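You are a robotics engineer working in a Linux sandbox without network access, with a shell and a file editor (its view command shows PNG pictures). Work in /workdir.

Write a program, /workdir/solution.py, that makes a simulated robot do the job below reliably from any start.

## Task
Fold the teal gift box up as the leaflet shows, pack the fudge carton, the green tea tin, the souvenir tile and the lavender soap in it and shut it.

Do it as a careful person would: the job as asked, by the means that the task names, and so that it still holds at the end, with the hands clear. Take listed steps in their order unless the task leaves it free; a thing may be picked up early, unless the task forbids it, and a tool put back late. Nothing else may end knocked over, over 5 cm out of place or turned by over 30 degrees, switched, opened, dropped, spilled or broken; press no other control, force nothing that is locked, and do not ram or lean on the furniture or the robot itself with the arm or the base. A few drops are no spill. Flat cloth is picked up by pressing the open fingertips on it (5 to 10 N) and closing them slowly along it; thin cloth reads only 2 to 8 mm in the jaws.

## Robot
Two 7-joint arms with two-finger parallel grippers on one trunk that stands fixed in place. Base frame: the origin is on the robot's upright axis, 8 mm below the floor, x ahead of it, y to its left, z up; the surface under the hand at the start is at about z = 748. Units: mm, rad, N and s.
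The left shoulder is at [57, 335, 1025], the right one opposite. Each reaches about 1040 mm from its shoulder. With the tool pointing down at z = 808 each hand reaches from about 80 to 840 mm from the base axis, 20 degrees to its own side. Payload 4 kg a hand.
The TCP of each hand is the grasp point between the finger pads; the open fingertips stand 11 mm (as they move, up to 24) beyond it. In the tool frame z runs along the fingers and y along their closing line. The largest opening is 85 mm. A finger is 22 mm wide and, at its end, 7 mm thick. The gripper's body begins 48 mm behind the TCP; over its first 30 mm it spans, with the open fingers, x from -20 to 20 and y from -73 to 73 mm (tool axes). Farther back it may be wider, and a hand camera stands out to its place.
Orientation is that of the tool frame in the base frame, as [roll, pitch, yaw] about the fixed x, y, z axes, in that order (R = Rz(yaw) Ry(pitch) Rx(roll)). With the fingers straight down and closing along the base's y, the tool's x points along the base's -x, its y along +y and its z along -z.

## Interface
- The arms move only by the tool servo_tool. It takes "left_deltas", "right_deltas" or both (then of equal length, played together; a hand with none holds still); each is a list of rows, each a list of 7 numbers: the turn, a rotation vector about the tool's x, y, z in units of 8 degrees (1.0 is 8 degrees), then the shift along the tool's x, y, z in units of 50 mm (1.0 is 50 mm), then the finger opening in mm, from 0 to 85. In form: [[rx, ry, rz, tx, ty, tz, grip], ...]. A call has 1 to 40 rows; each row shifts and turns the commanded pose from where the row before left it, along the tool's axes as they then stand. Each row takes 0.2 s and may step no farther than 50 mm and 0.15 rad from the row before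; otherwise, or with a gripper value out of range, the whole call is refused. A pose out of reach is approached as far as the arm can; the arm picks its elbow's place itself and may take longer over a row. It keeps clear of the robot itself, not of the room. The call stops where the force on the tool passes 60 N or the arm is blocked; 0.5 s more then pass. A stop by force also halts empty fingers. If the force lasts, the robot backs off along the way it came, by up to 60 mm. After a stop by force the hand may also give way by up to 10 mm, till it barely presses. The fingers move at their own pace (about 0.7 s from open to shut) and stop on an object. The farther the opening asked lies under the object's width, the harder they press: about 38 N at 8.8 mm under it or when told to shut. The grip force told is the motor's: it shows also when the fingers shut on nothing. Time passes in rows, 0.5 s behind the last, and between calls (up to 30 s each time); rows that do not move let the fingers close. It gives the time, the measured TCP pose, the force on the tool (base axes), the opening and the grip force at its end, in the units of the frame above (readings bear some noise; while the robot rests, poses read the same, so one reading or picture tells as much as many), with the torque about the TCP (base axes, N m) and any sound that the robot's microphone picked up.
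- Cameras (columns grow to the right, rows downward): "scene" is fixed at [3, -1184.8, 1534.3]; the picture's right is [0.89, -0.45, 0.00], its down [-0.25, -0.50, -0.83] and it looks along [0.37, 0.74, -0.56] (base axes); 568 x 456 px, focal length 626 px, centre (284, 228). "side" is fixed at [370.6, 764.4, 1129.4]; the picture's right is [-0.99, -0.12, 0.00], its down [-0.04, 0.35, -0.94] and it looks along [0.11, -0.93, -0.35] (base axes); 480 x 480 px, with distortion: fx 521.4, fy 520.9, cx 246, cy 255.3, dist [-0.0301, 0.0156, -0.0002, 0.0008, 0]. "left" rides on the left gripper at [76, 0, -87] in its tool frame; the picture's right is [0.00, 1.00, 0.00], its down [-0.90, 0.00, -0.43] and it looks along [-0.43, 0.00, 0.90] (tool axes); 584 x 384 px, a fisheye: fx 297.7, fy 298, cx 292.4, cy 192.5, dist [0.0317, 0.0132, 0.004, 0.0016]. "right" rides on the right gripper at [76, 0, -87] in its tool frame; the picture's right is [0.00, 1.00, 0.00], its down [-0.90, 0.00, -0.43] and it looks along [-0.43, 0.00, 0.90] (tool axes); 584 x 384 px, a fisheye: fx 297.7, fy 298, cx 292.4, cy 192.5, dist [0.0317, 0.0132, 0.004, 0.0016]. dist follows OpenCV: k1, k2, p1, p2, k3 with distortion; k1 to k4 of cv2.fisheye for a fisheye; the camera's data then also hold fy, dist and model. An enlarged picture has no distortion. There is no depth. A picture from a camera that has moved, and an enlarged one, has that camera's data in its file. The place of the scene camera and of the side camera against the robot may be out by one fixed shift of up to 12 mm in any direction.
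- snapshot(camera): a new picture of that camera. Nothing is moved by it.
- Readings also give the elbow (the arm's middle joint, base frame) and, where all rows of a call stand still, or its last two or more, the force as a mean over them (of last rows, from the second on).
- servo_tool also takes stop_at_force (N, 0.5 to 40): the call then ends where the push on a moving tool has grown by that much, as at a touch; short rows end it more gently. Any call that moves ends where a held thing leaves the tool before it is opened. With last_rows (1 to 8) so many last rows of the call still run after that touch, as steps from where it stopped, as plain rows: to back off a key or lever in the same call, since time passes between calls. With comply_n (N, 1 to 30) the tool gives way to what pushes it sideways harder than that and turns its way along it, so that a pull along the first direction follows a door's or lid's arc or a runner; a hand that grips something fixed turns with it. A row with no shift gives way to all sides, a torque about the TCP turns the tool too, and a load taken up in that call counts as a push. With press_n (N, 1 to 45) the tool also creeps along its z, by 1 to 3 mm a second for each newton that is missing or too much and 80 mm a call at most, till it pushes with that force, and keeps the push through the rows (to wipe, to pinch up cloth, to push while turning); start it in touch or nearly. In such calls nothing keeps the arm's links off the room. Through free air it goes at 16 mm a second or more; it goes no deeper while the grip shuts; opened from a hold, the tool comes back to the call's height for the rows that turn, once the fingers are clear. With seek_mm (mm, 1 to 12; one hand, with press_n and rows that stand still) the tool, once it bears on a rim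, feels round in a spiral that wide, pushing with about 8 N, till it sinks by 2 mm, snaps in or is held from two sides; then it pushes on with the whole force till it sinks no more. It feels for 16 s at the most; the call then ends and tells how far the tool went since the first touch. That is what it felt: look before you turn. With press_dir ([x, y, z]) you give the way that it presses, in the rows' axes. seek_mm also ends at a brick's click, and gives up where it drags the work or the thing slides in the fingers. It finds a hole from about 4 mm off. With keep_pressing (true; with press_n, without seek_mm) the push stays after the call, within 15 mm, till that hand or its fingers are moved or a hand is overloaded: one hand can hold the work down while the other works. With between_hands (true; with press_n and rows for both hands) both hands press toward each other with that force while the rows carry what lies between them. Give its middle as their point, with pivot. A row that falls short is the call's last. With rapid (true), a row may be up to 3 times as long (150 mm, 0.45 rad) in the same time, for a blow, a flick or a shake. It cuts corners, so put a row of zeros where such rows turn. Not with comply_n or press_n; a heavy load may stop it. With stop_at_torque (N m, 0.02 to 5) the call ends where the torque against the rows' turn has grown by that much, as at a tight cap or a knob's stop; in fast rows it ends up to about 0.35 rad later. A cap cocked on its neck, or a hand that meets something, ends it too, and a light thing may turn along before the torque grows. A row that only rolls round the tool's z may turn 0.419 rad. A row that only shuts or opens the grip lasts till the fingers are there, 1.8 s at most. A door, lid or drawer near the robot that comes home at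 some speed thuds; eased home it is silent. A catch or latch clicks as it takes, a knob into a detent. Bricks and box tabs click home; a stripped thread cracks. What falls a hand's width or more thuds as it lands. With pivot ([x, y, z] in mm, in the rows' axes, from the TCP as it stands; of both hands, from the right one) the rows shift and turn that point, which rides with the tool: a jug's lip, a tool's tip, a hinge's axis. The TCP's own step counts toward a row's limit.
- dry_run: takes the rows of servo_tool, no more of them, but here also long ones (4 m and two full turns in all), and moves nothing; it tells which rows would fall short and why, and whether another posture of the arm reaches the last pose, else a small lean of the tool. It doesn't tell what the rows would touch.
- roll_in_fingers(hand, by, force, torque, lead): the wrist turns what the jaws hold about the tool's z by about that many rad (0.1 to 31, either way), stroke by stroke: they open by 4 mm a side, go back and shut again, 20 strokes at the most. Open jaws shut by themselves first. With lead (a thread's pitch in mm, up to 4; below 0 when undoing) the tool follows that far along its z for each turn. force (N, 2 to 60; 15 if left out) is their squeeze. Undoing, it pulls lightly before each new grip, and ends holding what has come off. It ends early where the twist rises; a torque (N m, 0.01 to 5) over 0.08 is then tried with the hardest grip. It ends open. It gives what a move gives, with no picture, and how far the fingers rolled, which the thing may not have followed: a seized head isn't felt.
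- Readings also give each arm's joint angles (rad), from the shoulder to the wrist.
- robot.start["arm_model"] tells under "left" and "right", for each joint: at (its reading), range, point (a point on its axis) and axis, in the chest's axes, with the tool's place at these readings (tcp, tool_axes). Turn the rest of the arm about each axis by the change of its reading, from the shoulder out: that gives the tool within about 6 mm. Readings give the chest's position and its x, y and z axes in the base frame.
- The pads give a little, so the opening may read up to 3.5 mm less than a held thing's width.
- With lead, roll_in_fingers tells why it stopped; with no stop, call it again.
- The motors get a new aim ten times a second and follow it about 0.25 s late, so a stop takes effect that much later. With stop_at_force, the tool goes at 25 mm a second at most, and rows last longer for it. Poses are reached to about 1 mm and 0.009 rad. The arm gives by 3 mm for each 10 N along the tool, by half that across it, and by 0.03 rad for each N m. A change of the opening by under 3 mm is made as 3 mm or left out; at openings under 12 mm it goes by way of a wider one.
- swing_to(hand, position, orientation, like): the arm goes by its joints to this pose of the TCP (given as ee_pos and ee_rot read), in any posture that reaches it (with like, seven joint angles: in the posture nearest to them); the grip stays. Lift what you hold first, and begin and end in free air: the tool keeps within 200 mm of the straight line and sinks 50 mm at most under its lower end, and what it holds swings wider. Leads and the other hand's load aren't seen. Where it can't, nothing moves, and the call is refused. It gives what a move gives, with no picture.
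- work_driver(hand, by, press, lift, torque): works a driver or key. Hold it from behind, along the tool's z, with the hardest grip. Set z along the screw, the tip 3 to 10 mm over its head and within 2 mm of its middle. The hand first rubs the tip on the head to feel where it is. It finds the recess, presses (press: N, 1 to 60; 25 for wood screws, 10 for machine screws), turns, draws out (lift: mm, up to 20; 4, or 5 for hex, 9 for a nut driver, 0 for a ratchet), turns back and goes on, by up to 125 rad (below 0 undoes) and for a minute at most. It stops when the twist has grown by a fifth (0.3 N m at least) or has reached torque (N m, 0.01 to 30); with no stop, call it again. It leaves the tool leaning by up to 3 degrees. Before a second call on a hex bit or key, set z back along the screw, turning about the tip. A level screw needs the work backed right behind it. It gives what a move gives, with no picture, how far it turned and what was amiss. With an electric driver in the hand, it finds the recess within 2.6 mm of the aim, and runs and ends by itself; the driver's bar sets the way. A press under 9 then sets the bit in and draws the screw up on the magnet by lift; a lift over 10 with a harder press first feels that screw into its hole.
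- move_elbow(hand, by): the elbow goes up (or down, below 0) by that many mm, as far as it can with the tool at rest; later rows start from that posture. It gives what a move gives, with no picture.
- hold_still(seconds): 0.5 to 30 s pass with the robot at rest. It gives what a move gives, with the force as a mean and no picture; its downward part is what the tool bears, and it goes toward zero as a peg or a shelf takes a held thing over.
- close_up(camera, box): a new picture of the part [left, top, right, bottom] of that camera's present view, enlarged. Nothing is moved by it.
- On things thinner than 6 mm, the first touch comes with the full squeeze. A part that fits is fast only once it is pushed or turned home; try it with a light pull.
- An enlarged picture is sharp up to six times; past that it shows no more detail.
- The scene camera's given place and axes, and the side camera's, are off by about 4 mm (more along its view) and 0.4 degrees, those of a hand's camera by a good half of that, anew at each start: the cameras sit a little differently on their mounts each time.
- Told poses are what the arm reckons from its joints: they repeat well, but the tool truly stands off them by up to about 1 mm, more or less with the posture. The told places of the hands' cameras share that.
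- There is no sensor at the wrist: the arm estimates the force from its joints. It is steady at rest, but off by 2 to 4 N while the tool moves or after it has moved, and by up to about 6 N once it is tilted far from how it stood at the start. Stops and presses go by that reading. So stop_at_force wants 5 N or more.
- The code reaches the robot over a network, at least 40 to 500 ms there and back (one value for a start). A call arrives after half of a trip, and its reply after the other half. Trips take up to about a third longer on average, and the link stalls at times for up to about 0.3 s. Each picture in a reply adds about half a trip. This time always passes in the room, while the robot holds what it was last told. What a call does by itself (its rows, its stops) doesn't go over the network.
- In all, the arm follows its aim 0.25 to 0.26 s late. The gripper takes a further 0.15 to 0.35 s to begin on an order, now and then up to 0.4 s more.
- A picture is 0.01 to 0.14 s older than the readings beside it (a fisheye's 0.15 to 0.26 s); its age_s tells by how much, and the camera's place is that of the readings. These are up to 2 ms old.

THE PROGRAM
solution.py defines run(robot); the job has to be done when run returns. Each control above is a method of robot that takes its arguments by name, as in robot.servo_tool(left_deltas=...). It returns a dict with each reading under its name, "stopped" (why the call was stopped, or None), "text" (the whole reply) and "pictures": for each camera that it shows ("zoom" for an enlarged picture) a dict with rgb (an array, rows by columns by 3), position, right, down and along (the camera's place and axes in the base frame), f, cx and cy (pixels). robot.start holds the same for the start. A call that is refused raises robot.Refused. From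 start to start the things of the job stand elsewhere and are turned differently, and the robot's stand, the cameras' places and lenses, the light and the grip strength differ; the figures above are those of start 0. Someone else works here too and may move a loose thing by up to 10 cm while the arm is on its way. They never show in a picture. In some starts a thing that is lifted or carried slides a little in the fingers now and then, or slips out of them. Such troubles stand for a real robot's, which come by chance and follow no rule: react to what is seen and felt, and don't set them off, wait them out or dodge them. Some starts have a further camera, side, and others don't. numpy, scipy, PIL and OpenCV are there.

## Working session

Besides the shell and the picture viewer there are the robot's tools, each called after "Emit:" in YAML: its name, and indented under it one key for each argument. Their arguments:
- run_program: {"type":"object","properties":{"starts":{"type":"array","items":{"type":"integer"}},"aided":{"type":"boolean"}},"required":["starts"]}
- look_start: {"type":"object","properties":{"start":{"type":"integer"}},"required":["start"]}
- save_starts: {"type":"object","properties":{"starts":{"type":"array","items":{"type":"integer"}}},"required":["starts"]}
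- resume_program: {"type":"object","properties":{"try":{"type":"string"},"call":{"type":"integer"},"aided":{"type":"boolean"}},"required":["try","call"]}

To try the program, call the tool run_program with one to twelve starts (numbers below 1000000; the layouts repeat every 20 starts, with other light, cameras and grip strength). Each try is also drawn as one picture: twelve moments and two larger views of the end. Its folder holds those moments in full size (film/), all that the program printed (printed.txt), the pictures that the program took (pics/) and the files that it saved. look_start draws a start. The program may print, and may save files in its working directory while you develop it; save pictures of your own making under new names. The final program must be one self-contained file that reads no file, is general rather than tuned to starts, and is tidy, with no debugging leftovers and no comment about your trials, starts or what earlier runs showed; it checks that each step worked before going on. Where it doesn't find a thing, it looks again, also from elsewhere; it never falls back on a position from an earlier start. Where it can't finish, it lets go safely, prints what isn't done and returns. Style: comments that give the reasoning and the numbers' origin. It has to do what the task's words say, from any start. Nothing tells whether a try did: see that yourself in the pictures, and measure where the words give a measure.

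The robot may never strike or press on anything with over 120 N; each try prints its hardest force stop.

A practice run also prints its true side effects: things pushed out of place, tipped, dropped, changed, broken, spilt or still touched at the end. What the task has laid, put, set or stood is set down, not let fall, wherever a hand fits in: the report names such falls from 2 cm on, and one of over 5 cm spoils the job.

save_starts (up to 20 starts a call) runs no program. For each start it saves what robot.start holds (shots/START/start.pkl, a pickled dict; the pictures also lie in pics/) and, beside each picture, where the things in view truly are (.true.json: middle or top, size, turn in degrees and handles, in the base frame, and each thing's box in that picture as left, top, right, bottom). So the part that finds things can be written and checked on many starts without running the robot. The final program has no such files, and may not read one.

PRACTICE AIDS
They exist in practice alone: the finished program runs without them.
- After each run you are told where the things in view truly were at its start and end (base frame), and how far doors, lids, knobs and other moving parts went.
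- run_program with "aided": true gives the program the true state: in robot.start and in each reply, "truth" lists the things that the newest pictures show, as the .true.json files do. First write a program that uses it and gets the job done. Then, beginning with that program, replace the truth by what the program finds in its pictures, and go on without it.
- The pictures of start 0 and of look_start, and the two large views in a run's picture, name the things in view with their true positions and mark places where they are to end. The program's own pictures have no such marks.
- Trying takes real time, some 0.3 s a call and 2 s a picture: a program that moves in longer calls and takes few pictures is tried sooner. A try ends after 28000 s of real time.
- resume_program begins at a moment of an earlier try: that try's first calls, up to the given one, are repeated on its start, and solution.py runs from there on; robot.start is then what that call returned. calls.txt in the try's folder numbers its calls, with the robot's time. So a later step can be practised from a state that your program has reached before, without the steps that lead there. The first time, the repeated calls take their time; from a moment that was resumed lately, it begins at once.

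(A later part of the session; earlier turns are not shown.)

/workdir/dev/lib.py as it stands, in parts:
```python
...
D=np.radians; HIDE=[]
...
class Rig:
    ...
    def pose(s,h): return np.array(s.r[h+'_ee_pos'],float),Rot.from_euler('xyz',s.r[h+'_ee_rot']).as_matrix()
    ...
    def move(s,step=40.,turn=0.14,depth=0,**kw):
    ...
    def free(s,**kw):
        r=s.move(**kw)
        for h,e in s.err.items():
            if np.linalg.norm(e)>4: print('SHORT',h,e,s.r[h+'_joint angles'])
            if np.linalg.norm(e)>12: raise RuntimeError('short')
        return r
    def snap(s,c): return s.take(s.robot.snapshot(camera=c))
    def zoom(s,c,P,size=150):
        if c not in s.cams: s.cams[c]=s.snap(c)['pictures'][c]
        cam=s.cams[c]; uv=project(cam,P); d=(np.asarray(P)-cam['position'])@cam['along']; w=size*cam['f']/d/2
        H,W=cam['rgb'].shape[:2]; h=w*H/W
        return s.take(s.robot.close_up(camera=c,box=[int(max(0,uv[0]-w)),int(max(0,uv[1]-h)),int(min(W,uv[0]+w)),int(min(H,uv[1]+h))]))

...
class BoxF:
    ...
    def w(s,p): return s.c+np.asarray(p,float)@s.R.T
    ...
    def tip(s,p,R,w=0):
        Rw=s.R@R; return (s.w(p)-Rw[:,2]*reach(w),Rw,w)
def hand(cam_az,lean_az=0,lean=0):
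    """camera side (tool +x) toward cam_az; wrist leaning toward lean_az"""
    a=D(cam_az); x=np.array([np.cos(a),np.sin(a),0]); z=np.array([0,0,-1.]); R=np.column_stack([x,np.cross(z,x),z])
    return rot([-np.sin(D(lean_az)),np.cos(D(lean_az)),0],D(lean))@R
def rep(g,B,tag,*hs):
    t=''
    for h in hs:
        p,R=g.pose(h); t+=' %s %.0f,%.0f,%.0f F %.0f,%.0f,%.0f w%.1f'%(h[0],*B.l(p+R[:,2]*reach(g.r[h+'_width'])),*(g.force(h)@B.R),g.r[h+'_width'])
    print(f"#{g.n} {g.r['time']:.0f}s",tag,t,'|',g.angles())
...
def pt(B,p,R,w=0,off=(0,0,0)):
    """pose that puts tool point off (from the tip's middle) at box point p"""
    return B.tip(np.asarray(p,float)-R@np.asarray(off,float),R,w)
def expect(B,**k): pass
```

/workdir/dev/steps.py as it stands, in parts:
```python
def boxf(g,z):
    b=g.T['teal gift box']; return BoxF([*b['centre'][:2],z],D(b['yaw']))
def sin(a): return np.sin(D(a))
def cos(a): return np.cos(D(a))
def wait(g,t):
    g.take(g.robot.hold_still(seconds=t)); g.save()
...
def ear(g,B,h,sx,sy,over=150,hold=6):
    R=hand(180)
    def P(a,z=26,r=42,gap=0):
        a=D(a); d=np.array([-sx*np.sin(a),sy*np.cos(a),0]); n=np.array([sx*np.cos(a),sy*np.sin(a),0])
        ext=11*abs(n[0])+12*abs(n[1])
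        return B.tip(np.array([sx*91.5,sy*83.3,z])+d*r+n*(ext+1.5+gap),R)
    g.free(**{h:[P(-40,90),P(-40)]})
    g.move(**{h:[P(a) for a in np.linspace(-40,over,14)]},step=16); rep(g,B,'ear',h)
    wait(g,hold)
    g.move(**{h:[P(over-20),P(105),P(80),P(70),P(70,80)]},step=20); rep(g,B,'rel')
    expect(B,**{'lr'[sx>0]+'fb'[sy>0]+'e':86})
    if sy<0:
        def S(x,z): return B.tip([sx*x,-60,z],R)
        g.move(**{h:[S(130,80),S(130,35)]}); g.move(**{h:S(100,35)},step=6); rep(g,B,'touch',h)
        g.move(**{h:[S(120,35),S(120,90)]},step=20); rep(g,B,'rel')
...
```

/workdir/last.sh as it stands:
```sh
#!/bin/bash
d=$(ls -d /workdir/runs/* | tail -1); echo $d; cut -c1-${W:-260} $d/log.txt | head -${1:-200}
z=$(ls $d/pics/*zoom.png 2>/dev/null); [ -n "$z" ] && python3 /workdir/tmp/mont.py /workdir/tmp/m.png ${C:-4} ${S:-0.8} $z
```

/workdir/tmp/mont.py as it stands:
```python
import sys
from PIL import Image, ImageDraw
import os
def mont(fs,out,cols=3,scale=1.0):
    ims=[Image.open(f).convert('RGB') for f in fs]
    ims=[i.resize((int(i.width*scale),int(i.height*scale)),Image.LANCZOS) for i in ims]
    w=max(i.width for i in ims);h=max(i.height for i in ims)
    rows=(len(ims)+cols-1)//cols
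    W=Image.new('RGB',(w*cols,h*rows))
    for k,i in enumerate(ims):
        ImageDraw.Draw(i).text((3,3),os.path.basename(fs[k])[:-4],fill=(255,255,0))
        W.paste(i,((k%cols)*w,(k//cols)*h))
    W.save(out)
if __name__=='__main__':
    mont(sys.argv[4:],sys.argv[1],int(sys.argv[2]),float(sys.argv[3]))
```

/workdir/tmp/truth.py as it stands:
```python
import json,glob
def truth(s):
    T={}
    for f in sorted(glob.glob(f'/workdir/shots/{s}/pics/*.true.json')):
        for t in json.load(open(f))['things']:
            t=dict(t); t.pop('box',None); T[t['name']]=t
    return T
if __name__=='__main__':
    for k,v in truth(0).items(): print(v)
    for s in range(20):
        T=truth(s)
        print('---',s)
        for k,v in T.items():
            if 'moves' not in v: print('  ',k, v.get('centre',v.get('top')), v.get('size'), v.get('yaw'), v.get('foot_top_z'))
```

```bash
cd /workdir && C=3 S=.9 ./last.sh
```

```text
/workdir/runs/024_start7
#2 194s ('low', 0.6)  l 0,-76,7 F -1,-0,5 w32.4 | fw=89 iw=62 wt=97 box 425 60 747 180 t0
#4 197s ('shut', 23.0)  l 0,-84,7 F 1,-4,6 w9.4 | fw=90 iw=110 wt=70 box 426 60 747 180 t0
#7 199s (4, 22.6)  l 0,-84,7 F -1,0,-2 w10.1 | bw=-0 fw=90 iw=110 wt=70 box 426 61 747 180 t0
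#8 200s (8, 22.0)  l 1,-85,7 F -1,3,-6 w12.2 | bw=-1 fw=90 iw=110 wt=70 box 425 62 748 180 t1
#10 201s (4, 22.4)  l 0,-86,7 F 0,3,-4 w10.8 | fw=90 iw=106 wt=74 box 426 63 747 180 t0
#11 202s (0, 23.0)  l -0,-87,8 F -0,1,1 w9.4 | fw=90 iw=103 wt=77 box 426 63 747 180 t0
NOTE ['heard: click, click']
#12 203s (-4, 22.6)  l -0,-87,9 F 2,-1,6 w10.4 | bw=1 fw=90 iw=101 wt=79 box 426 63 748 180 t1
#13 204s (4, 22.5)  l 1,-87,7 F -1,4,0 w10.1 | bw=-1 fw=90 iw=101 wt=79 box 425 64 747 180 t0
#14 206s (0, 22.5)  l 0,-87,8 F 1,-0,1 w9.4 | fw=90 iw=101 wt=80 box 425 64 747 180 t0
```

View /workdir/tmp/m.png

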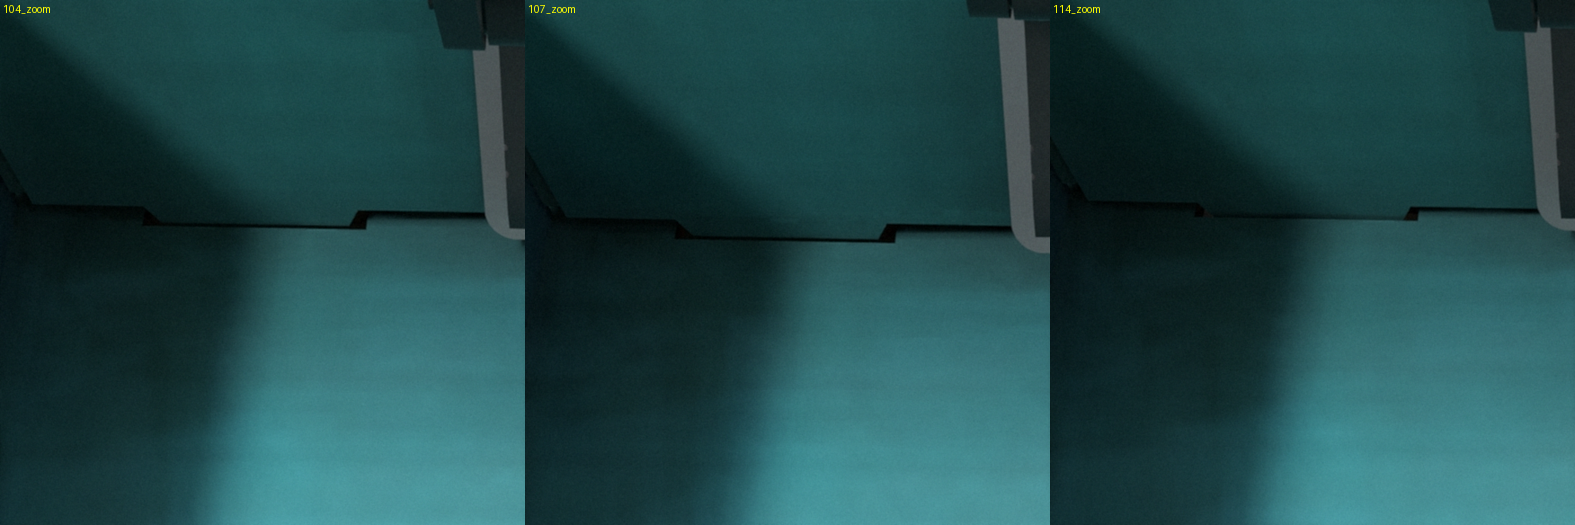

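```bash
cd /workdir
python3 - <<'EOF'
s=open('dev/steps.py').read()
s=s.replace("    R=hand(180)\n    def P(a,z=26","    R=hand(180,90*sy,15 if sy>0 else 0)\n    def P(a,z=26")
s+='''
def wallgrip(B,w,z=18,tilt=0,dy=0):
    y=4.7; return B.tip([0,-88+dy+y*cos(tilt)-z*sin(tilt),y*sin(tilt)+z*cos(tilt)],hand(180,-90,tilt),max(w,9.6))[:2]+(w,)
def lidgrip(B,a,w,s=-16,fl=0,r=218):
    return B.tip([0,86.5+r*cos(a)+s*cos(a+fl),1.5+r*sin(a)+s*sin(a+fl)],hand(180,90,90-a-fl),w)
def raise_lid(g,B):
    g.free(right=[B.tip([0,300,150],hand(180,90,40),70),lidgrip(B,18,70,70)])
    g.move(left=wallgrip(B,0,tilt=14),turn=.06); rep(g,B,'tilt','left'); expect(B,bw=18)
    g.zoom('scene',B.w([0,200,50]),400)
    g.free(right=lidgrip(B,18,70,-8),step=20)
    g.move(left=wallgrip(B,0,15),turn=.06); rep(g,B,'level','left')
    g.move(right=lidgrip(B,18,0)); rep(g,B,'pinch','right'); expect(B,bw=90)
    g.move(right=[lidgrip(B,a,0) for a in range(26,91,8)],step=35,turn=.15); rep(g,B,'up','right','left')
    g.move(right=lidgrip(B,90,0,r=210),step=3); rep(g,B,'press','right')
    g.move(left=wallgrip(B,30)); g.move(left=wallgrip(B,30,90)); rep(g,B,'rel','right')
def wing(g,B,sx,over=165,h='left'):
    def P(u,v,hook=25,lean=40,z=165):
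        az=-90+sx*hook; return pt(B,[sx*(87+u),86.5-v,z],hand(az+sx*90,az,lean),0,(-11,0,0))
    def A(a,r=34): return P(r*cos(a),r*sin(a)+.5,0,55,155)
    g.free(**{h:[P(40,130,10,z=140),P(66,40),P(62,-14)]})
    g.move(**{h:P(34,-14)},step=6); rep(g,B,'edge',h,'right')
    g.move(**{h:[P(33,0),P(29,15)]},step=6); rep(g,B,'mid',h,'right')
    g.move(**{h:[P(18,27,15,45),A(90),A(120)]},step=7); rep(g,B,'120',h,'right'); expect(B,**{'lr'[sx>0]+'lw':150})
    g.move(**{h:[A(145),A(over)]},step=5); rep(g,B,'over',h,'right')
    wait(g,7)
    g.move(**{h:[A(145),A(120),A(90),P(20,45,0,55,155),P(20,130,0,40,150)]},step=15); rep(g,B,'rel'); expect(B,**{'lr'[sx>0]+'lw':95})
def flap(g,B):
    g.free(left=[wallgrip(B,45,90),wallgrip(B,45,18)]); g.move(left=wallgrip(B,0,18)); rep(g,B,'pinch','left')
    g.move(right=[lidgrip(B,a,0) for a in(90,82,74,66,58,54)],step=35,turn=.15); expect(B,bw=54)
    g.move(right=lidgrip(B,54,24)); g.move(right=lidgrip(B,54,24,14),step=15); g.move(right=lidgrip(B,54,0,14)); rep(g,B,'regrip','right')
    g.move(right=[lidgrip(B,54-t*27,0,14,t*108) for t in np.linspace(.1,1,10)]); rep(g,B,'flap','right','left')
    wait(g,5)
    g.move(right=[lidgrip(B,27+t*25,0,14,108-t*48) for t in np.linspace(.2,1,5)])
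    g.move(right=lidgrip(B,52,40,14,60)); g.move(right=lidgrip(B,52,40,75,60)); rep(g,B,'rel'); expect(B,lf=60)
'''
open('dev/steps.py','w').write(s)
EOF
cat > dev/e8.py <<'EOF'
def run(robot):
    g=Rig(robot); B=BoxF([425,64,745],D(180)); h='left'; expect(B,ls=90,rs=90,lfe=90,rfe=90,fw=90,wt=90,iw=90)
    if g.r['time']==0: g.move(right=B.tip([0,55,10],hand(-90,90,42),40),left=wallgrip(B,10))
    HIDE.extend(['front ear','side'])
    g.move(left=wallgrip(B,25,9)); g.move(left=wallgrip(B,25,75)); rep(g,B,'open',h)
    g.move(left=wallgrip(B,0,70)); g.move(left=wallgrip(B,0,49,dy=3),step=5); rep(g,B,'seat',h)
    g.move(left=wallgrip(B,0,70)); g.move(left=wallgrip(B,40,70)); g.move(left=wallgrip(B,40)); g.move(left=wallgrip(B,0)); rep(g,B,'pinch',h)
    P,R=g.pose('right'); g.move(right=(P+[0,0,25],R,40),step=10); g.free(right=B.tip([0,90,100],hand(-90,90,42),0))
    HIDE.extend(['front wall','inner','top'])
    ear(g,B,'right',1,1); ear(g,B,'right',-1,1)
    g.snap('right'); B=boxf(g,745)
    raise_lid(g,B); g.snap('scene')
    wing(g,B,-1); wing(g,B,1); g.zoom('scene',B.w([0,50,110]),450); g.zoom('side',B.w([0,50,110]),400)
    B=boxf(g,745); flap(g,B); g.zoom('scene',B.w([0,50,110]),450); rep(g,B,'end')
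EOF
sed -i 's/^def boxf(g,z):/def boxf(g,z):\n    if type(g.robot).__name__=="Mock" and g.robot.B is not None: return g.robot.B/' dev/steps.py
cat dev/lib.py dev/steps.py dev/e8.py > solution.py; python3 dev/mock.py 7; tail -2 runs/024_start7/calls.txt
```

```text
   !! 1 box=2.0(left:inner-wt)
#3 open; #5 seat;    !! 9 box=-0.2(left:foll-wt)
#9 pinch; #13 ear; #15 rel; #17 ear; #19 rel;    !! 22 box=-0.8(left:foll-wt)
#22 tilt;    !! 24 table=17.3(right:foll)
   !! 25 box=-1.0(left:foll-wt)
#25 level;    !! 26 box=0.4(right:foll-lf)
#26 pinch;    !! 27 box=0.4(right:foll-lf)
#27 up;    !! 28 box=-0.6(right:foll-lf)
#28 press; #30 rel;    !! 33 box=1.7(left:foll-llw)
#33 edge; #34 mid; #35 120; #36 over; #38 rel;    !! 39 joint=0.0(left:q4) short=-45(left)
   !! 40 joint=4.0(left:q4) box=1.7(left:foll-rlw)
#40 edge;    !! 41 joint=3.2(left:q4)
#41 mid;    !! 42 joint=1.9(left:q4)
#42 120; #43 over;    !! 45 joint=4.7(left:q4)
#45 rel;    !! 49 box=-0.2(left:foll-wt)
#49 pinch;    !! 50 box=0.4(right:foll-lf)
#53 regrip;    !! 54 arms=13.4() box=-1.2(right:inner-lf) hands=14.7(L:body R:body)
#54 flap;    !! 56 box=-1.3(right:inner-lf)
#58 rel; #59 end; time 113.40000000000005
88 205.6 s servo_tool
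89 205.8 s close_up
```

```bash
cd /workdir && python3 - <<'EOF'
s=open('dev/steps.py').read()
s=s.replace("def P(u,v,hook=25,lean=40,z=165):","def P(u,v,hook=25,lean=33 if sx>0 else 40,z=165):").replace("P(40,130,10,z=140)","P(40,130,10,30,150)").replace("P(18,27,15,45)","P(18,27,15,40)").replace("r*sin(a)+.5,0,55,155)","r*sin(a)+.5,0,np.interp(a,[90,150],[42,55]),155)").replace("P(20,45,0,55,155),P(20,130,0,40,150)","P(20,45,0,40,155),P(20,130,0,30,150)")
s=s.replace("54-t*27","54-t*34").replace("27+t*25","20+t*32")
open('dev/steps.py','w').write(s)
EOF
cat dev/lib.py dev/steps.py dev/e8.py > solution.py; python3 dev/mock.py 7 | grep -E "joint|arms|hands|short"
```

```text
#33 edge; #34 mid; #35 120; #36 over; #38 rel;    !! 39 joint=3.5(left:q4)
#41 mid;    !! 42 joint=6.2(left:q4)
```

Emit:
resume_program:
  try: "024_start7"
  call: 88
  aided: true

```text
start 7: the program ran to its end; ended at 340 s after 60 calls; force stops 0; side effects: gr box front is still touched; gr box inner is still touched; picture: runs/025_start7/film.png
truly, at the start (base frame, mm): teal gift box middle [415.0, 56.0, 747.0], turned -179.0 degrees; fudge carton middle [367.0, 354.0, 755.0], turned 56.0 degrees; teal gift box inside top [415.0, 54.0, 748.0], turned -179.0 degrees; green tea tin middle [621.0, 294.0, 756.0], turned 114.0 degrees; souvenir tile middle [516.0, 304.0, 753.0], turned 115.0 degrees; lavender soap middle [543.0, -505.0, 755.0], turned -20.0 degrees; teal gift box back wall middle [416.0, -58.0, 747.0], turned to -0.0 degrees (shut 90.0, open 0.0); teal gift box left back ear middle [535.0, -55.0, 747.0], turned to 0.0 degrees (shut 90.0, open 0.0); teal gift box lid middle [418.0, -167.0, 747.0], turned to 0.0 degrees (shut 90.0, open 0.0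); teal gift box left lid wing middle [526.0, -170.0, 747.0], turned to 0.0 degrees (shut 90.0, open 0.0); teal gift box inner wall middle [413.0, 231.0, 747.0], turned to -0.0 degrees (shut 90.0, open 0.0); teal gift box left side middle [534.0, 57.0, 747.0], turned to 0.0 degrees (shut 90.0, open 0.0); teal gift box wall top middle [413.0, 201.0, 747.0], turned to -0.0 degrees (shut 90.0, open 0.0); teal gift box right back ear middle [297.0, -58.0, 747.0], turned to 0.0 degrees (shut 90.0, open 0.0); teal gift box right lid wing middle [309.0, -172.0, 747.0], turned to 0.0 degrees (shut 90.0, open 0.0); teal gift box front wall middle [414.0, 170.0, 747.0], turned to -0.0 degrees (shut 90.0, open 0.0)
truly, at the end (base frame, mm): teal gift box middle [429.0, 95.0, 747.0], turned -180.0 degrees; fudge carton middle [367.0, 354.0, 755.0], turned 56.0 degrees; teal gift box inside top [429.0, 94.0, 748.0], turned -180.0 degrees; green tea tin middle [621.0, 294.0, 756.0], turned 114.0 degrees; souvenir tile middle [516.0, 304.0, 753.0], turned 115.0 degrees; lavender soap middle [543.0, -505.0, 755.0], turned -20.0 degrees; teal gift box inner wall middle [429.0, 175.0, 775.0], turned to 95.0 degrees (shut 90.0, open 0.0); teal gift box front wall middle [429.0, 182.0, 774.0], turned to 89.7 degrees (shut 90.0, open 0.0); teal gift box wall top middle [429.0, 179.0, 802.0], turned to 85.5 degrees (shut 90.0, open 0.0); teal gift box right front ear middle [366.0, 179.0, 775.0], turned to 89.6 degrees (shut 90.0, open 0.0); teal gift box left front ear middle [491.0, 179.0, 775.0], turned to 89.6 degrees (shut 90.0, open 0.0); teal gift box right side middle [337.0, 95.0, 774.0], turned to 89.0 degrees (shut 90.0, open 0.0); teal gift box left side middle [521.0, 95.0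, 774.0], turned to 89.3 degrees (shut 90.0, open 0.0); teal gift box lid flap middle [429.0, -178.0, 880.0], turned to 55.8 degrees (shut 90.0, open 0.0); teal gift box right back ear middle [366.0, 9.0, 775.0], turned to 84.3 degrees (shut 90.0, open 0.0); teal gift box left back ear middle [492.0, 9.0, 774.0], turned to 83.8 degrees (shut 90.0, open 0.0)
truly, parts that move: teal gift box back wall turns from 90 (shut) to 0 (open) degrees: -0 at the start, -1 to 65.7 on the way, 55.4 at the end; teal gift box left back ear turns from 90 (shut) to 0 (open) degrees: 0 at the start, -20.8 to 143.7 on the way, 83.8 at the end; teal gift box lid turns from 90 (shut) to 0 (open) degrees: 0 at the start, -1 to 36.2 on the way, 18.4 at the end; teal gift box left lid wing turns from 90 (shut) to 0 (open) degrees: 0 at the start, 0 to 163.8 on the way, 96.9 at the end; teal gift box inner wall turns from 90 (shut) to 0 (open) degrees: -0 at the start, -0 to 110 on the way, 95 at the end; teal gift box left side turns from 90 (shut) to 0 (open) degrees: 0 at the start, 0 to 90.5 on the way, 89.3 at the end; teal gift box wall top turns from 90 (shut) to 0 (open) degrees: -0 at the start, -0 to 96.6 on the way, 85.5 at the end; teal gift box right back ear turns from 90 (shut) to 0 (open) degrees: 0 at the start, -13.9 to 143.5 on the way, 84.3 at the end
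```

```bash
cd /workdir && C=4 S=.8 ./last.sh
```

```text
/workdir/runs/025_start7
#2 208s open  l 1,-83,75 F 1,-2,0 w25.2 | fw=90 iw=100 lbe=-21 rbe=-14 wt=80 box 426 64 747 180 t0
#4 211s seat  l 1,-81,58 F 4,-6,21 w0.0 | fw=90 iw=94 lbe=-21 rbe=-14 wt=86 box 426 64 747 180 t0
#8 216s pinch  l 0,-83,18 F 0,-1,2 w9.7 | fw=90 iw=94 lbe=-21 rbe=-14 wt=86 box 426 63 747 180 t0
#12 226s ear  r 55,56,24 F -0,0,1 w0.0 | lbe=-21 rbe=143 box 425 63 747 180 t0
#14 234s rel  | lbe=-21 rbe=84 box 426 63 747 180 t0
#16 240s ear  r -56,56,25 F 1,0,-0 w0.0 | lbe=144 rbe=84 box 426 64 747 -180 t0
#18 249s rel  | lbe=84 rbe=84 box 426 64 747 -180 t0
#21 253s tilt  l 0,-88,18 F -1,2,4 w9.7 | lbe=84 l=-1 rbe=84 box 427 67 767 -180 t13
#25 257s level  l -0,-84,18 F -0,-6,9 w9.7 | lbe=84 l=6 lf=1 rbe=84 box 428 64 747 -180 t0
#26 259s pinch  r -1,280,63 F 2,2,0 w3.2 | lbe=84 l=8 lf=-1 rbe=84 box 428 64 747 -180 t0
#27 262s up  r 0,88,205 F -0,1,5 w3.2 l -0,-84,18 F -0,-5,7 w9.7 | lbe=84 l=8 lf=-2 rbe=84 box 428 64 747 -180 t0
#28 263s press  r 0,87,204 F 3,1,19 w3.6 | lbe=84 l=14 lf=-4 rbe=84 box 428 64 747 -180 t0
#30 266s rel  r 0,88,200 F 1,1,11 w4.3 | lbe=84 l=29 lf=-7 rbe=84 box 428 64 747 -180 t0
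#33 270s edge  l -138,103,164 F -15,3,2 w0.0 r 4,86,198 F 9,0,11 w4.3 | bw=64 lbe=88 llw=1 l=33 lf=-7 rbe=88 box 424 70 747 -180 t0
#34 272s mid  l -132,75,163 F -12,4,2 w0.0 r 5,85,197 F 11,2,8 w3.2 | bw=59 lbe=88 llw=25 l=32 lf=-1 rbe=87 box 418 93 747 -178 t0
#35 274s 120  l -85,56,155 F -10,2,2 w0.0 r 3,86,195 F 5,1,3 w3.2 | bw=54 lbe=87 llw=113 l=36 rbe=87 box 423 96 747 -179 t0
#36 276s over  l -68,75,154 F -7,-2,4 w0.0 r 2,87,194 F 4,2,2 w2.9 | bw=54 lbe=87 llw=164 l=36 rbe=87 box 425 97 747 180 t0
#38 287s rel  | bw=54 lbe=87 llw=97 l=34 rbe=87 box 428 96 747 -180 t0
#40 296s edge  l 133,106,164 F 3,1,2 w0.0 r -2,87,195 F -3,1,2 w2.9 | bw=56 lbe=87 llw=97 l=34 rbe=87 rlw=1 box 430 97 747 180 t0
#41 298s mid  l 128,78,165 F 2,5,4 w0.0 r -3,86,195 F -3,-3,1 w4.0 | bw=56 lbe=87 llw=97 l=33 lf=1 rbe=87 rlw=24 box 438 100 747 177 t0
#42 300s 120  l 85,57,155 F 4,2,4 w0.0 r -4,87,194 F -6,-0,2 w3.2 | bw=53 lbe=87 llw=97 l=35 lf=2 rbe=87 rlw=109 box 436 100 747 179 t0
#43 302s over  l 67,76,154 F 0,-2,3 w0.0 r -4,89,195 F -4,3,1 w3.2 | bw=54 lbe=87 llw=97 l=36 lf=1 rbe=87 rlw=161 box 433 96 747 180 t0
#45 313s rel  | bw=55 lbe=87 llw=97 l=34 rbe=87 rlw=96 box 428 96 747 180 t0
#50 322s pinch  l 1,-83,18 F -0,-2,1 w9.7 | bw=55 lbe=87 llw=97 l=34 rbe=87 rlw=96 box 428 96 747 -180 t0
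#54 328s regrip  r -1,223,188 F 2,-0,0 w3.2 | bw=55 lbe=87 llw=97 l=18 lf=-4 rbe=87 rlw=96 box 429 95 747 -180 t0
#55 330s flap  r -2,283,87 F -3,-2,0 w3.2 l 0,-83,18 F 1,1,2 w9.7 | bw=55 lbe=87 llw=97 l=13 lf=104 rbe=87 rlw=96 box 429 95 747 -180 t0
#59 340s rel  | bw=55 lbe=84 llw=97 l=18 lf=56 rbe=84 rlw=96 box 429 95 747 -180 t0
#60 340s end  | bw=55 lbe=84 llw=97 l=18 lf=56 rbe=84 rlw=96 box 429 95 747 -180 t0
```

View /workdir/tmp/m.png

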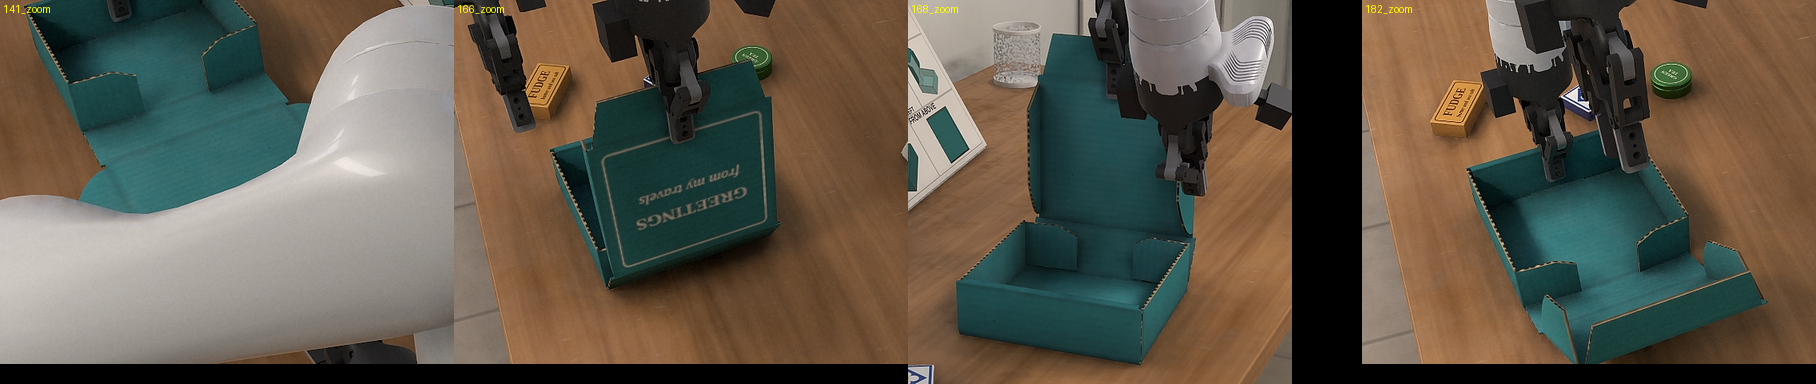

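```bash
cd /workdir
cat >> dev/steps.py <<'EOF'
def stand_lid(g,B):
    def P(a,r=185,gap=0): 
        lean=np.interp(a,[20,90],[75,45])
        return B.tip([0,86.5+r*cos(a)+(14+gap)*sin(a),1.5+r*sin(a)-(14+gap)*cos(a)],hand(180,90,lean),0)
    g.free(right=[B.tip([0,350,170],hand(180,90,30),0),P(20,270),P(20)])
    g.move(right=[P(a) for a in range(30,101,10)]); rep(g,B,'stand','right'); expect(B,bw=54,l=18)
    wait(g,6)
    g.move(right=[P(85),P(70),P(55),P(40,230)]); rep(g,B,'rel')
    g.move(left=wallgrip(B,30)); g.move(left=wallgrip(B,30,90))
def shut(g,B):
    def F(y,z,lean=35,w=60): return pt(B,[0,y,z],hand(-90,-90,lean),w,(-11,0,0))
    def T(y,lean,z=30,w=85): return B.tip(np.array([0,y,z])+w/2*np.array([0,-cos(lean),sin(lean)]),hand(180,90,lean),w)
    g.free(left=[F(-105,100,10),F(-100,48),F(-89,45)],right=[T(270,60,60),T(230,60)])
    g.move(right=T(130,60),step=15); rep(g,B,'130','right','left'); expect(B,bw=90,l=50)
    g.move(right=T(100,57),step=6); rep(g,B,'100','right','left')
    g.move(right=T(88,55),step=4); rep(g,B,'41','right','left'); expect(B,l=66)
    g.move(right=T(88,42),turn=.06); rep(g,B,'25','right','left')
    g.zoom('scene',B.w([0,0,70]),350); g.zoom('side',B.w([0,0,70]),300)
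    def H(e): return np.array([86.5-163*cos(e),56.5+163*sin(e)])
    def A(e,d,r=33,lean=25): return F(*(H(e)+r*np.array([-cos(d),-sin(d)])),lean)
    g.free(left=[F(-125,50),F(-125,125,25),A(25,0)])
    g.move(left=[A(25,d) for d in(30,50,70,90)],step=6); rep(g,B,'flap','right','left'); expect(B,lf=110)
    g.zoom('side',B.w([0,0,70]),300)
    g.move(left=A(13.7,90),right=T(88,31),step=5); rep(g,B,'in','right','left'); expect(B,l=84,lf=95)
    g.move(right=T(88,24),turn=.04); rep(g,B,'6','right','left')
    g.zoom('side',B.w([0,0,70]),300)
    g.move(left=[F(-100,66,25),F(-100,110,20),F(-55,110,10)])
    g.move(left=F(-55,53,10),step=8); rep(g,B,'press','right','left')
    g.move(right=T(130,24,80)); wait(g,8)
    g.move(left=[F(-55,90,10),F(-130,150,10)],step=15); wait(g,2); rep(g,B,'end')
    g.zoom('scene',B.w([0,0,50]),300); g.zoom('side',B.w([0,0,50]),300); rep(g,B,'end')
EOF
cat > dev/e8.py <<'EOF'
def run(robot):
    g=Rig(robot); B=BoxF([429,95,745],D(180)); h='left'; expect(B,ls=90,rs=90,lfe=90,rfe=90,fw=90,wt=90,iw=90,lbe=85,rbe=85,llw=97,rlw=97,lf=56,l=18,bw=17)
    if g.r['time']==0: g.move(right=lidgrip(B,52,40,75,60),left=wallgrip(B,10))
    HIDE.extend(['front','side','inner','top']); g.snap('left')
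    stand_lid(g,B); g.snap('left'); rep(g,B,''); B=boxf(g,745); shut(g,B)
EOF
cat dev/lib.py dev/steps.py dev/e8.py > solution.py; python3 dev/mock.py 7; tail -3 runs/025_start7/calls.txt
```

```text
   !! 1 box=2.0(left:inner-wt)
   !! 3 table=11.8(right:coup)
   !! 4 box=-0.6(right:foll-lf)
#4 stand;    !! 6 box=-1.0(right:foll-lf)
#6 rel; #9 ;    !! 11 box=-1.1(right:inner-l)
#11 130; #12 100; #13 41; #14 25; #18 flap; #20 in; #21 6; #24 press; #28 end; #30 end; time 47.99999999999999
146 339.0 s servo_tool
147 340.1 s servo_tool
148 340.2 s close_up
```

```bash
cd /workdir && cat dev/lib.py
```

```text
import numpy as np, cv2, pickle, time
from scipy.spatial.transform import Rotation as Rot
D=np.radians; HIDE=[]
def unit(v):
    v=np.asarray(v,float); return v/np.linalg.norm(v)
def rz(a): return Rot.from_euler('z',a).as_matrix()
def rot(axis,a): return Rot.from_rotvec(unit(axis)*a).as_matrix()
def frame(z,y):
    z=unit(z); y=np.asarray(y,float); y=unit(y-z*(y@z)); return np.column_stack([np.cross(y,z),y,z])
def project(cam,P):
    P=np.asarray(P,float)-np.asarray(cam['position'])
    x,y,z=P@np.asarray(cam['right']),P@np.asarray(cam['down']),P@np.asarray(cam['along'])
    m=cam.get('model')
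    if m=='fisheye':
        r=np.hypot(x,y)+1e-9; t=np.arctan2(r,z); k=cam['dist']; t2=t*t
        s=t*(1+t2*(k[0]+t2*(k[1]+t2*(k[2]+t2*k[3]))))/r; u,v=x*s,y*s
    else:
        z=np.maximum(z,1e-3); u,v=x/z,y/z
        if m=='radial':
            k=cam['dist']; r2=np.minimum(u*u+v*v,1.5); g=1+r2*(k[0]+r2*(k[1]+r2*k[4]))
            u,v=u*g+2*k[2]*u*v+k[3]*(r2+2*u*u), v*g+k[2]*(r2+2*v*v)+2*k[3]*u*v
    return np.stack([cam['cx']+cam['f']*u,cam['cy']+cam.get('fy',cam['f'])*v],-1)
DOWN=np.diag([1.,-1,-1])
def join(a): return Rot.from_rotvec([a[1],a[2],0]).as_matrix()@rz(a[0])@DOWN
def split(h,R):
    ax=np.cross([0,0,-1.],R[:,2]); n=np.linalg.norm(ax); v=ax/max(n,1e-12)*np.arctan2(n,-R[2,2])
    x=Rot.from_rotvec(-v).apply(R[:,0]); mid=D(-45 if h=='left' else 45)
    return np.array([mid+(np.arctan2(x[1],x[0])-mid+np.pi)%(2*np.pi)-np.pi,v[0],v[1]])
class Rig:
    def __init__(s,robot):
        s.robot=robot; s.r=robot.start; s.T={}; s.take(robot.start)
        s.cmd={h:s.pose(h) for h in('left','right')}; s.cams=dict(robot.start.get('pictures') or {})
        s.grip={h:float(np.clip(s.r[h+'_width'],0,85)) for h in('left','right')}
        for h in s.grip:
            if s.grip[h]<2: s.grip[h]=0.
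        if s.r['time']>0: s.restore()
    def restore(s):
        import glob
        for f in sorted(glob.glob('/workdir/runs/*/state.pkl'))[::-1]:
            for key,v in pickle.load(open(f,'rb')):
                if key==s.key(): s.cmd,s.grip,s.cams,s.mem,T=v; s.T={**T,**s.T}; print('restored',f); return
    def key(s): return (s.r['time'],tuple(s.r['left_ee_pos']),tuple(s.r['right_ee_pos']))
    def save(s):
        if type(s.robot).__name__=='Mock': return
        s.hist.append((s.key(),(dict(s.cmd),dict(s.grip),s.cams,dict(s.mem),dict(s.T)))); pickle.dump(s.hist,open('state.pkl','wb'))
    hist=[]; mem={}
    n=-1
    def take(s,r):
        s.n+=1
        if 'left_ee_pos' in r: s.r=r
        for t in r.get('truth') or []: s.T[t['name'].replace('teal gift box ','')]=t
        return r
    def pose(s,h): return np.array(s.r[h+'_ee_pos'],float),Rot.from_euler('xyz',s.r[h+'_ee_rot']).as_matrix()
    def force(s,h): return np.array(s.r[h+'_contact_force'])
    def angles(s): return ' '.join(f"{''.join(w[0] for w in k.split())}={v['now']:.0f}" for k,v in sorted(s.T.items()) if 'now' in v and abs(v['now'])>0.4 and not any(x in k for x in HIDE))+' box %d %d %d %d t%d'%(*s.T['teal gift box']['centre'],s.T['teal gift box']['yaw'],s.T['teal gift box']['tilt'])
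    def move(s,step=40.,turn=0.14,depth=0,**kw):
        if depth>3: raise RuntimeError('slips')
        paths={h:kw.pop(h) for h in('left','right') if h in kw}
        paths={h:(p if isinstance(p,list) else [p]) for h,p in paths.items()}
        cur={h:s.cmd[h] for h in paths}; rows={h:[] for h in paths}; segs=[]
        for i in range(max(len(p) for p in paths.values())):
            seg={}; n=1
            for h,p in paths.items():
                w=p[min(i,len(p)-1)]
                P=cur[h][0] if w[0] is None else np.asarray(w[0],float); R=cur[h][1] if w[1] is None else w[1]
                if len(w)>2: s.grip[h]=float(w[2])
                a0,a1=split(h,cur[h][1]),split(h,R)
                Rs=[join(a0+(a1-a0)*k/8) for k in range(9)]
                ang=8*max(Rot.from_matrix(Rs[k].T@Rs[k+1]).magnitude() for k in range(8))
                n=max(n,int(np.ceil(np.linalg.norm(P-cur[h][0])/step-1e-6)),int(np.ceil(ang/turn)))
                seg[h]=(P,a0,a1)
            segs+=[i]*n
            for h,(P,a0,a1) in seg.items():
                Rk=cur[h][1]; dp=(P-cur[h][0])/n
                for k in range(n):
                    Rn=join(a0+(a1-a0)*(k+1)/n); rv=Rot.from_matrix(Rk.T@Rn).as_rotvec()
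                    rows[h].append([*map(float,rv/D(8)),*map(float,Rk.T@dp/50),s.grip[h]]); Rk=Rn
                cur[h]=(P,Rk)
        N=len(next(iter(rows.values())))
        for a in range(0,N,40):
            r=s.take(s.robot.servo_tool(**{h+'_deltas':rows[h][a:a+40] for h in rows},**kw))
            extra=[l for l in r['text'].split('\n') if l and not l.startswith(('left_','right_','left j','right j','time','chest'))]
            if extra: print('NOTE',str(extra)[:70])
            if r['stopped'] and 'as was asked' not in r['stopped'] and 'left the tool' not in r['stopped']: raise RuntimeError(r['stopped'])
            if r['stopped']: break
        for h in paths: s.cmd[h]=s.pose(h) if r['stopped'] else cur[h]
        s.err={h:np.round(s.pose(h)[0]-cur[h][0],1) for h in paths}
        s.save()
        if r['stopped'] and 'left the tool' in r['stopped']:
            k=a+int(r['stopped'].split('row ')[1].split()[0])-1; i=segs[k]
            return s.move(step,turn,depth+1,**{h:p[min(i,len(p)-1):] for h,p in paths.items()},**kw)
        return r
    def free(s,**kw):
        r=s.move(**kw)
        for h,e in s.err.items():
            if np.linalg.norm(e)>4: print('SHORT',h,e,s.r[h+'_joint angles'])
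            if np.linalg.norm(e)>12: raise RuntimeError('short')
        return r
    def snap(s,c): return s.take(s.robot.snapshot(camera=c))
    def zoom(s,c,P,size=150):
        if c not in s.cams: s.cams[c]=s.snap(c)['pictures'][c]
        cam=s.cams[c]; uv=project(cam,P); d=(np.asarray(P)-cam['position'])@cam['along']; w=size*cam['f']/d/2
        H,W=cam['rgb'].shape[:2]; h=w*H/W
        return s.take(s.robot.close_up(camera=c,box=[int(max(0,uv[0]-w)),int(max(0,uv[1]-h)),int(min(W,uv[0]+w)),int(min(H,uv[1]+h))]))

    def sync(s,*hs):
        for h in hs: s.cmd[h]=s.pose(h)
def reach(w): return 24-56.9+np.sqrt(57.15**2-(w/2-5.3)**2)
class BoxF:
    def __init__(s,c,yaw): s.c=np.array(c,float); s.R=rz(yaw); s.yaw=yaw
    def w(s,p): return s.c+np.asarray(p,float)@s.R.T
    def l(s,P): return (np.asarray(P)-s.c)@s.R
    def tip(s,p,R,w=0):
        Rw=s.R@R; return (s.w(p)-Rw[:,2]*reach(w),Rw,w)
def hand(cam_az,lean_az=0,lean=0):
    """camera side (tool +x) toward cam_az; wrist leaning toward lean_az"""
    a=D(cam_az); x=np.array([np.cos(a),np.sin(a),0]); z=np.array([0,0,-1.]); R=np.column_stack([x,np.cross(z,x),z])
    return rot([-np.sin(D(lean_az)),np.cos(D(lean_az)),0],D(lean))@R
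def rep(g,B,tag,*hs):
    t=''
    for h in hs:
        p,R=g.pose(h); t+=' %s %.0f,%.0f,%.0f F %.0f,%.0f,%.0f w%.1f'%(h[0],*B.l(p+R[:,2]*reach(g.r[h+'_width'])),*(g.force(h)@B.R),g.r[h+'_width'])
    print(f"#{g.n} {g.r['time']:.0f}s",tag,t,'|',g.angles())
np.set_printoptions(suppress=True,precision=1,linewidth=200)
import builtins
if __name__!='lib':
    def print(*a):
        with open('log.txt','a') as f: builtins.print(*a,file=f)
def pt(B,p,R,w=0,off=(0,0,0)):
    """pose that puts tool point off (from the tip's middle) at box point p"""
    return B.tip(np.asarray(p,float)-R@np.asarray(off,float),R,w)
def expect(B,**k): pass
```

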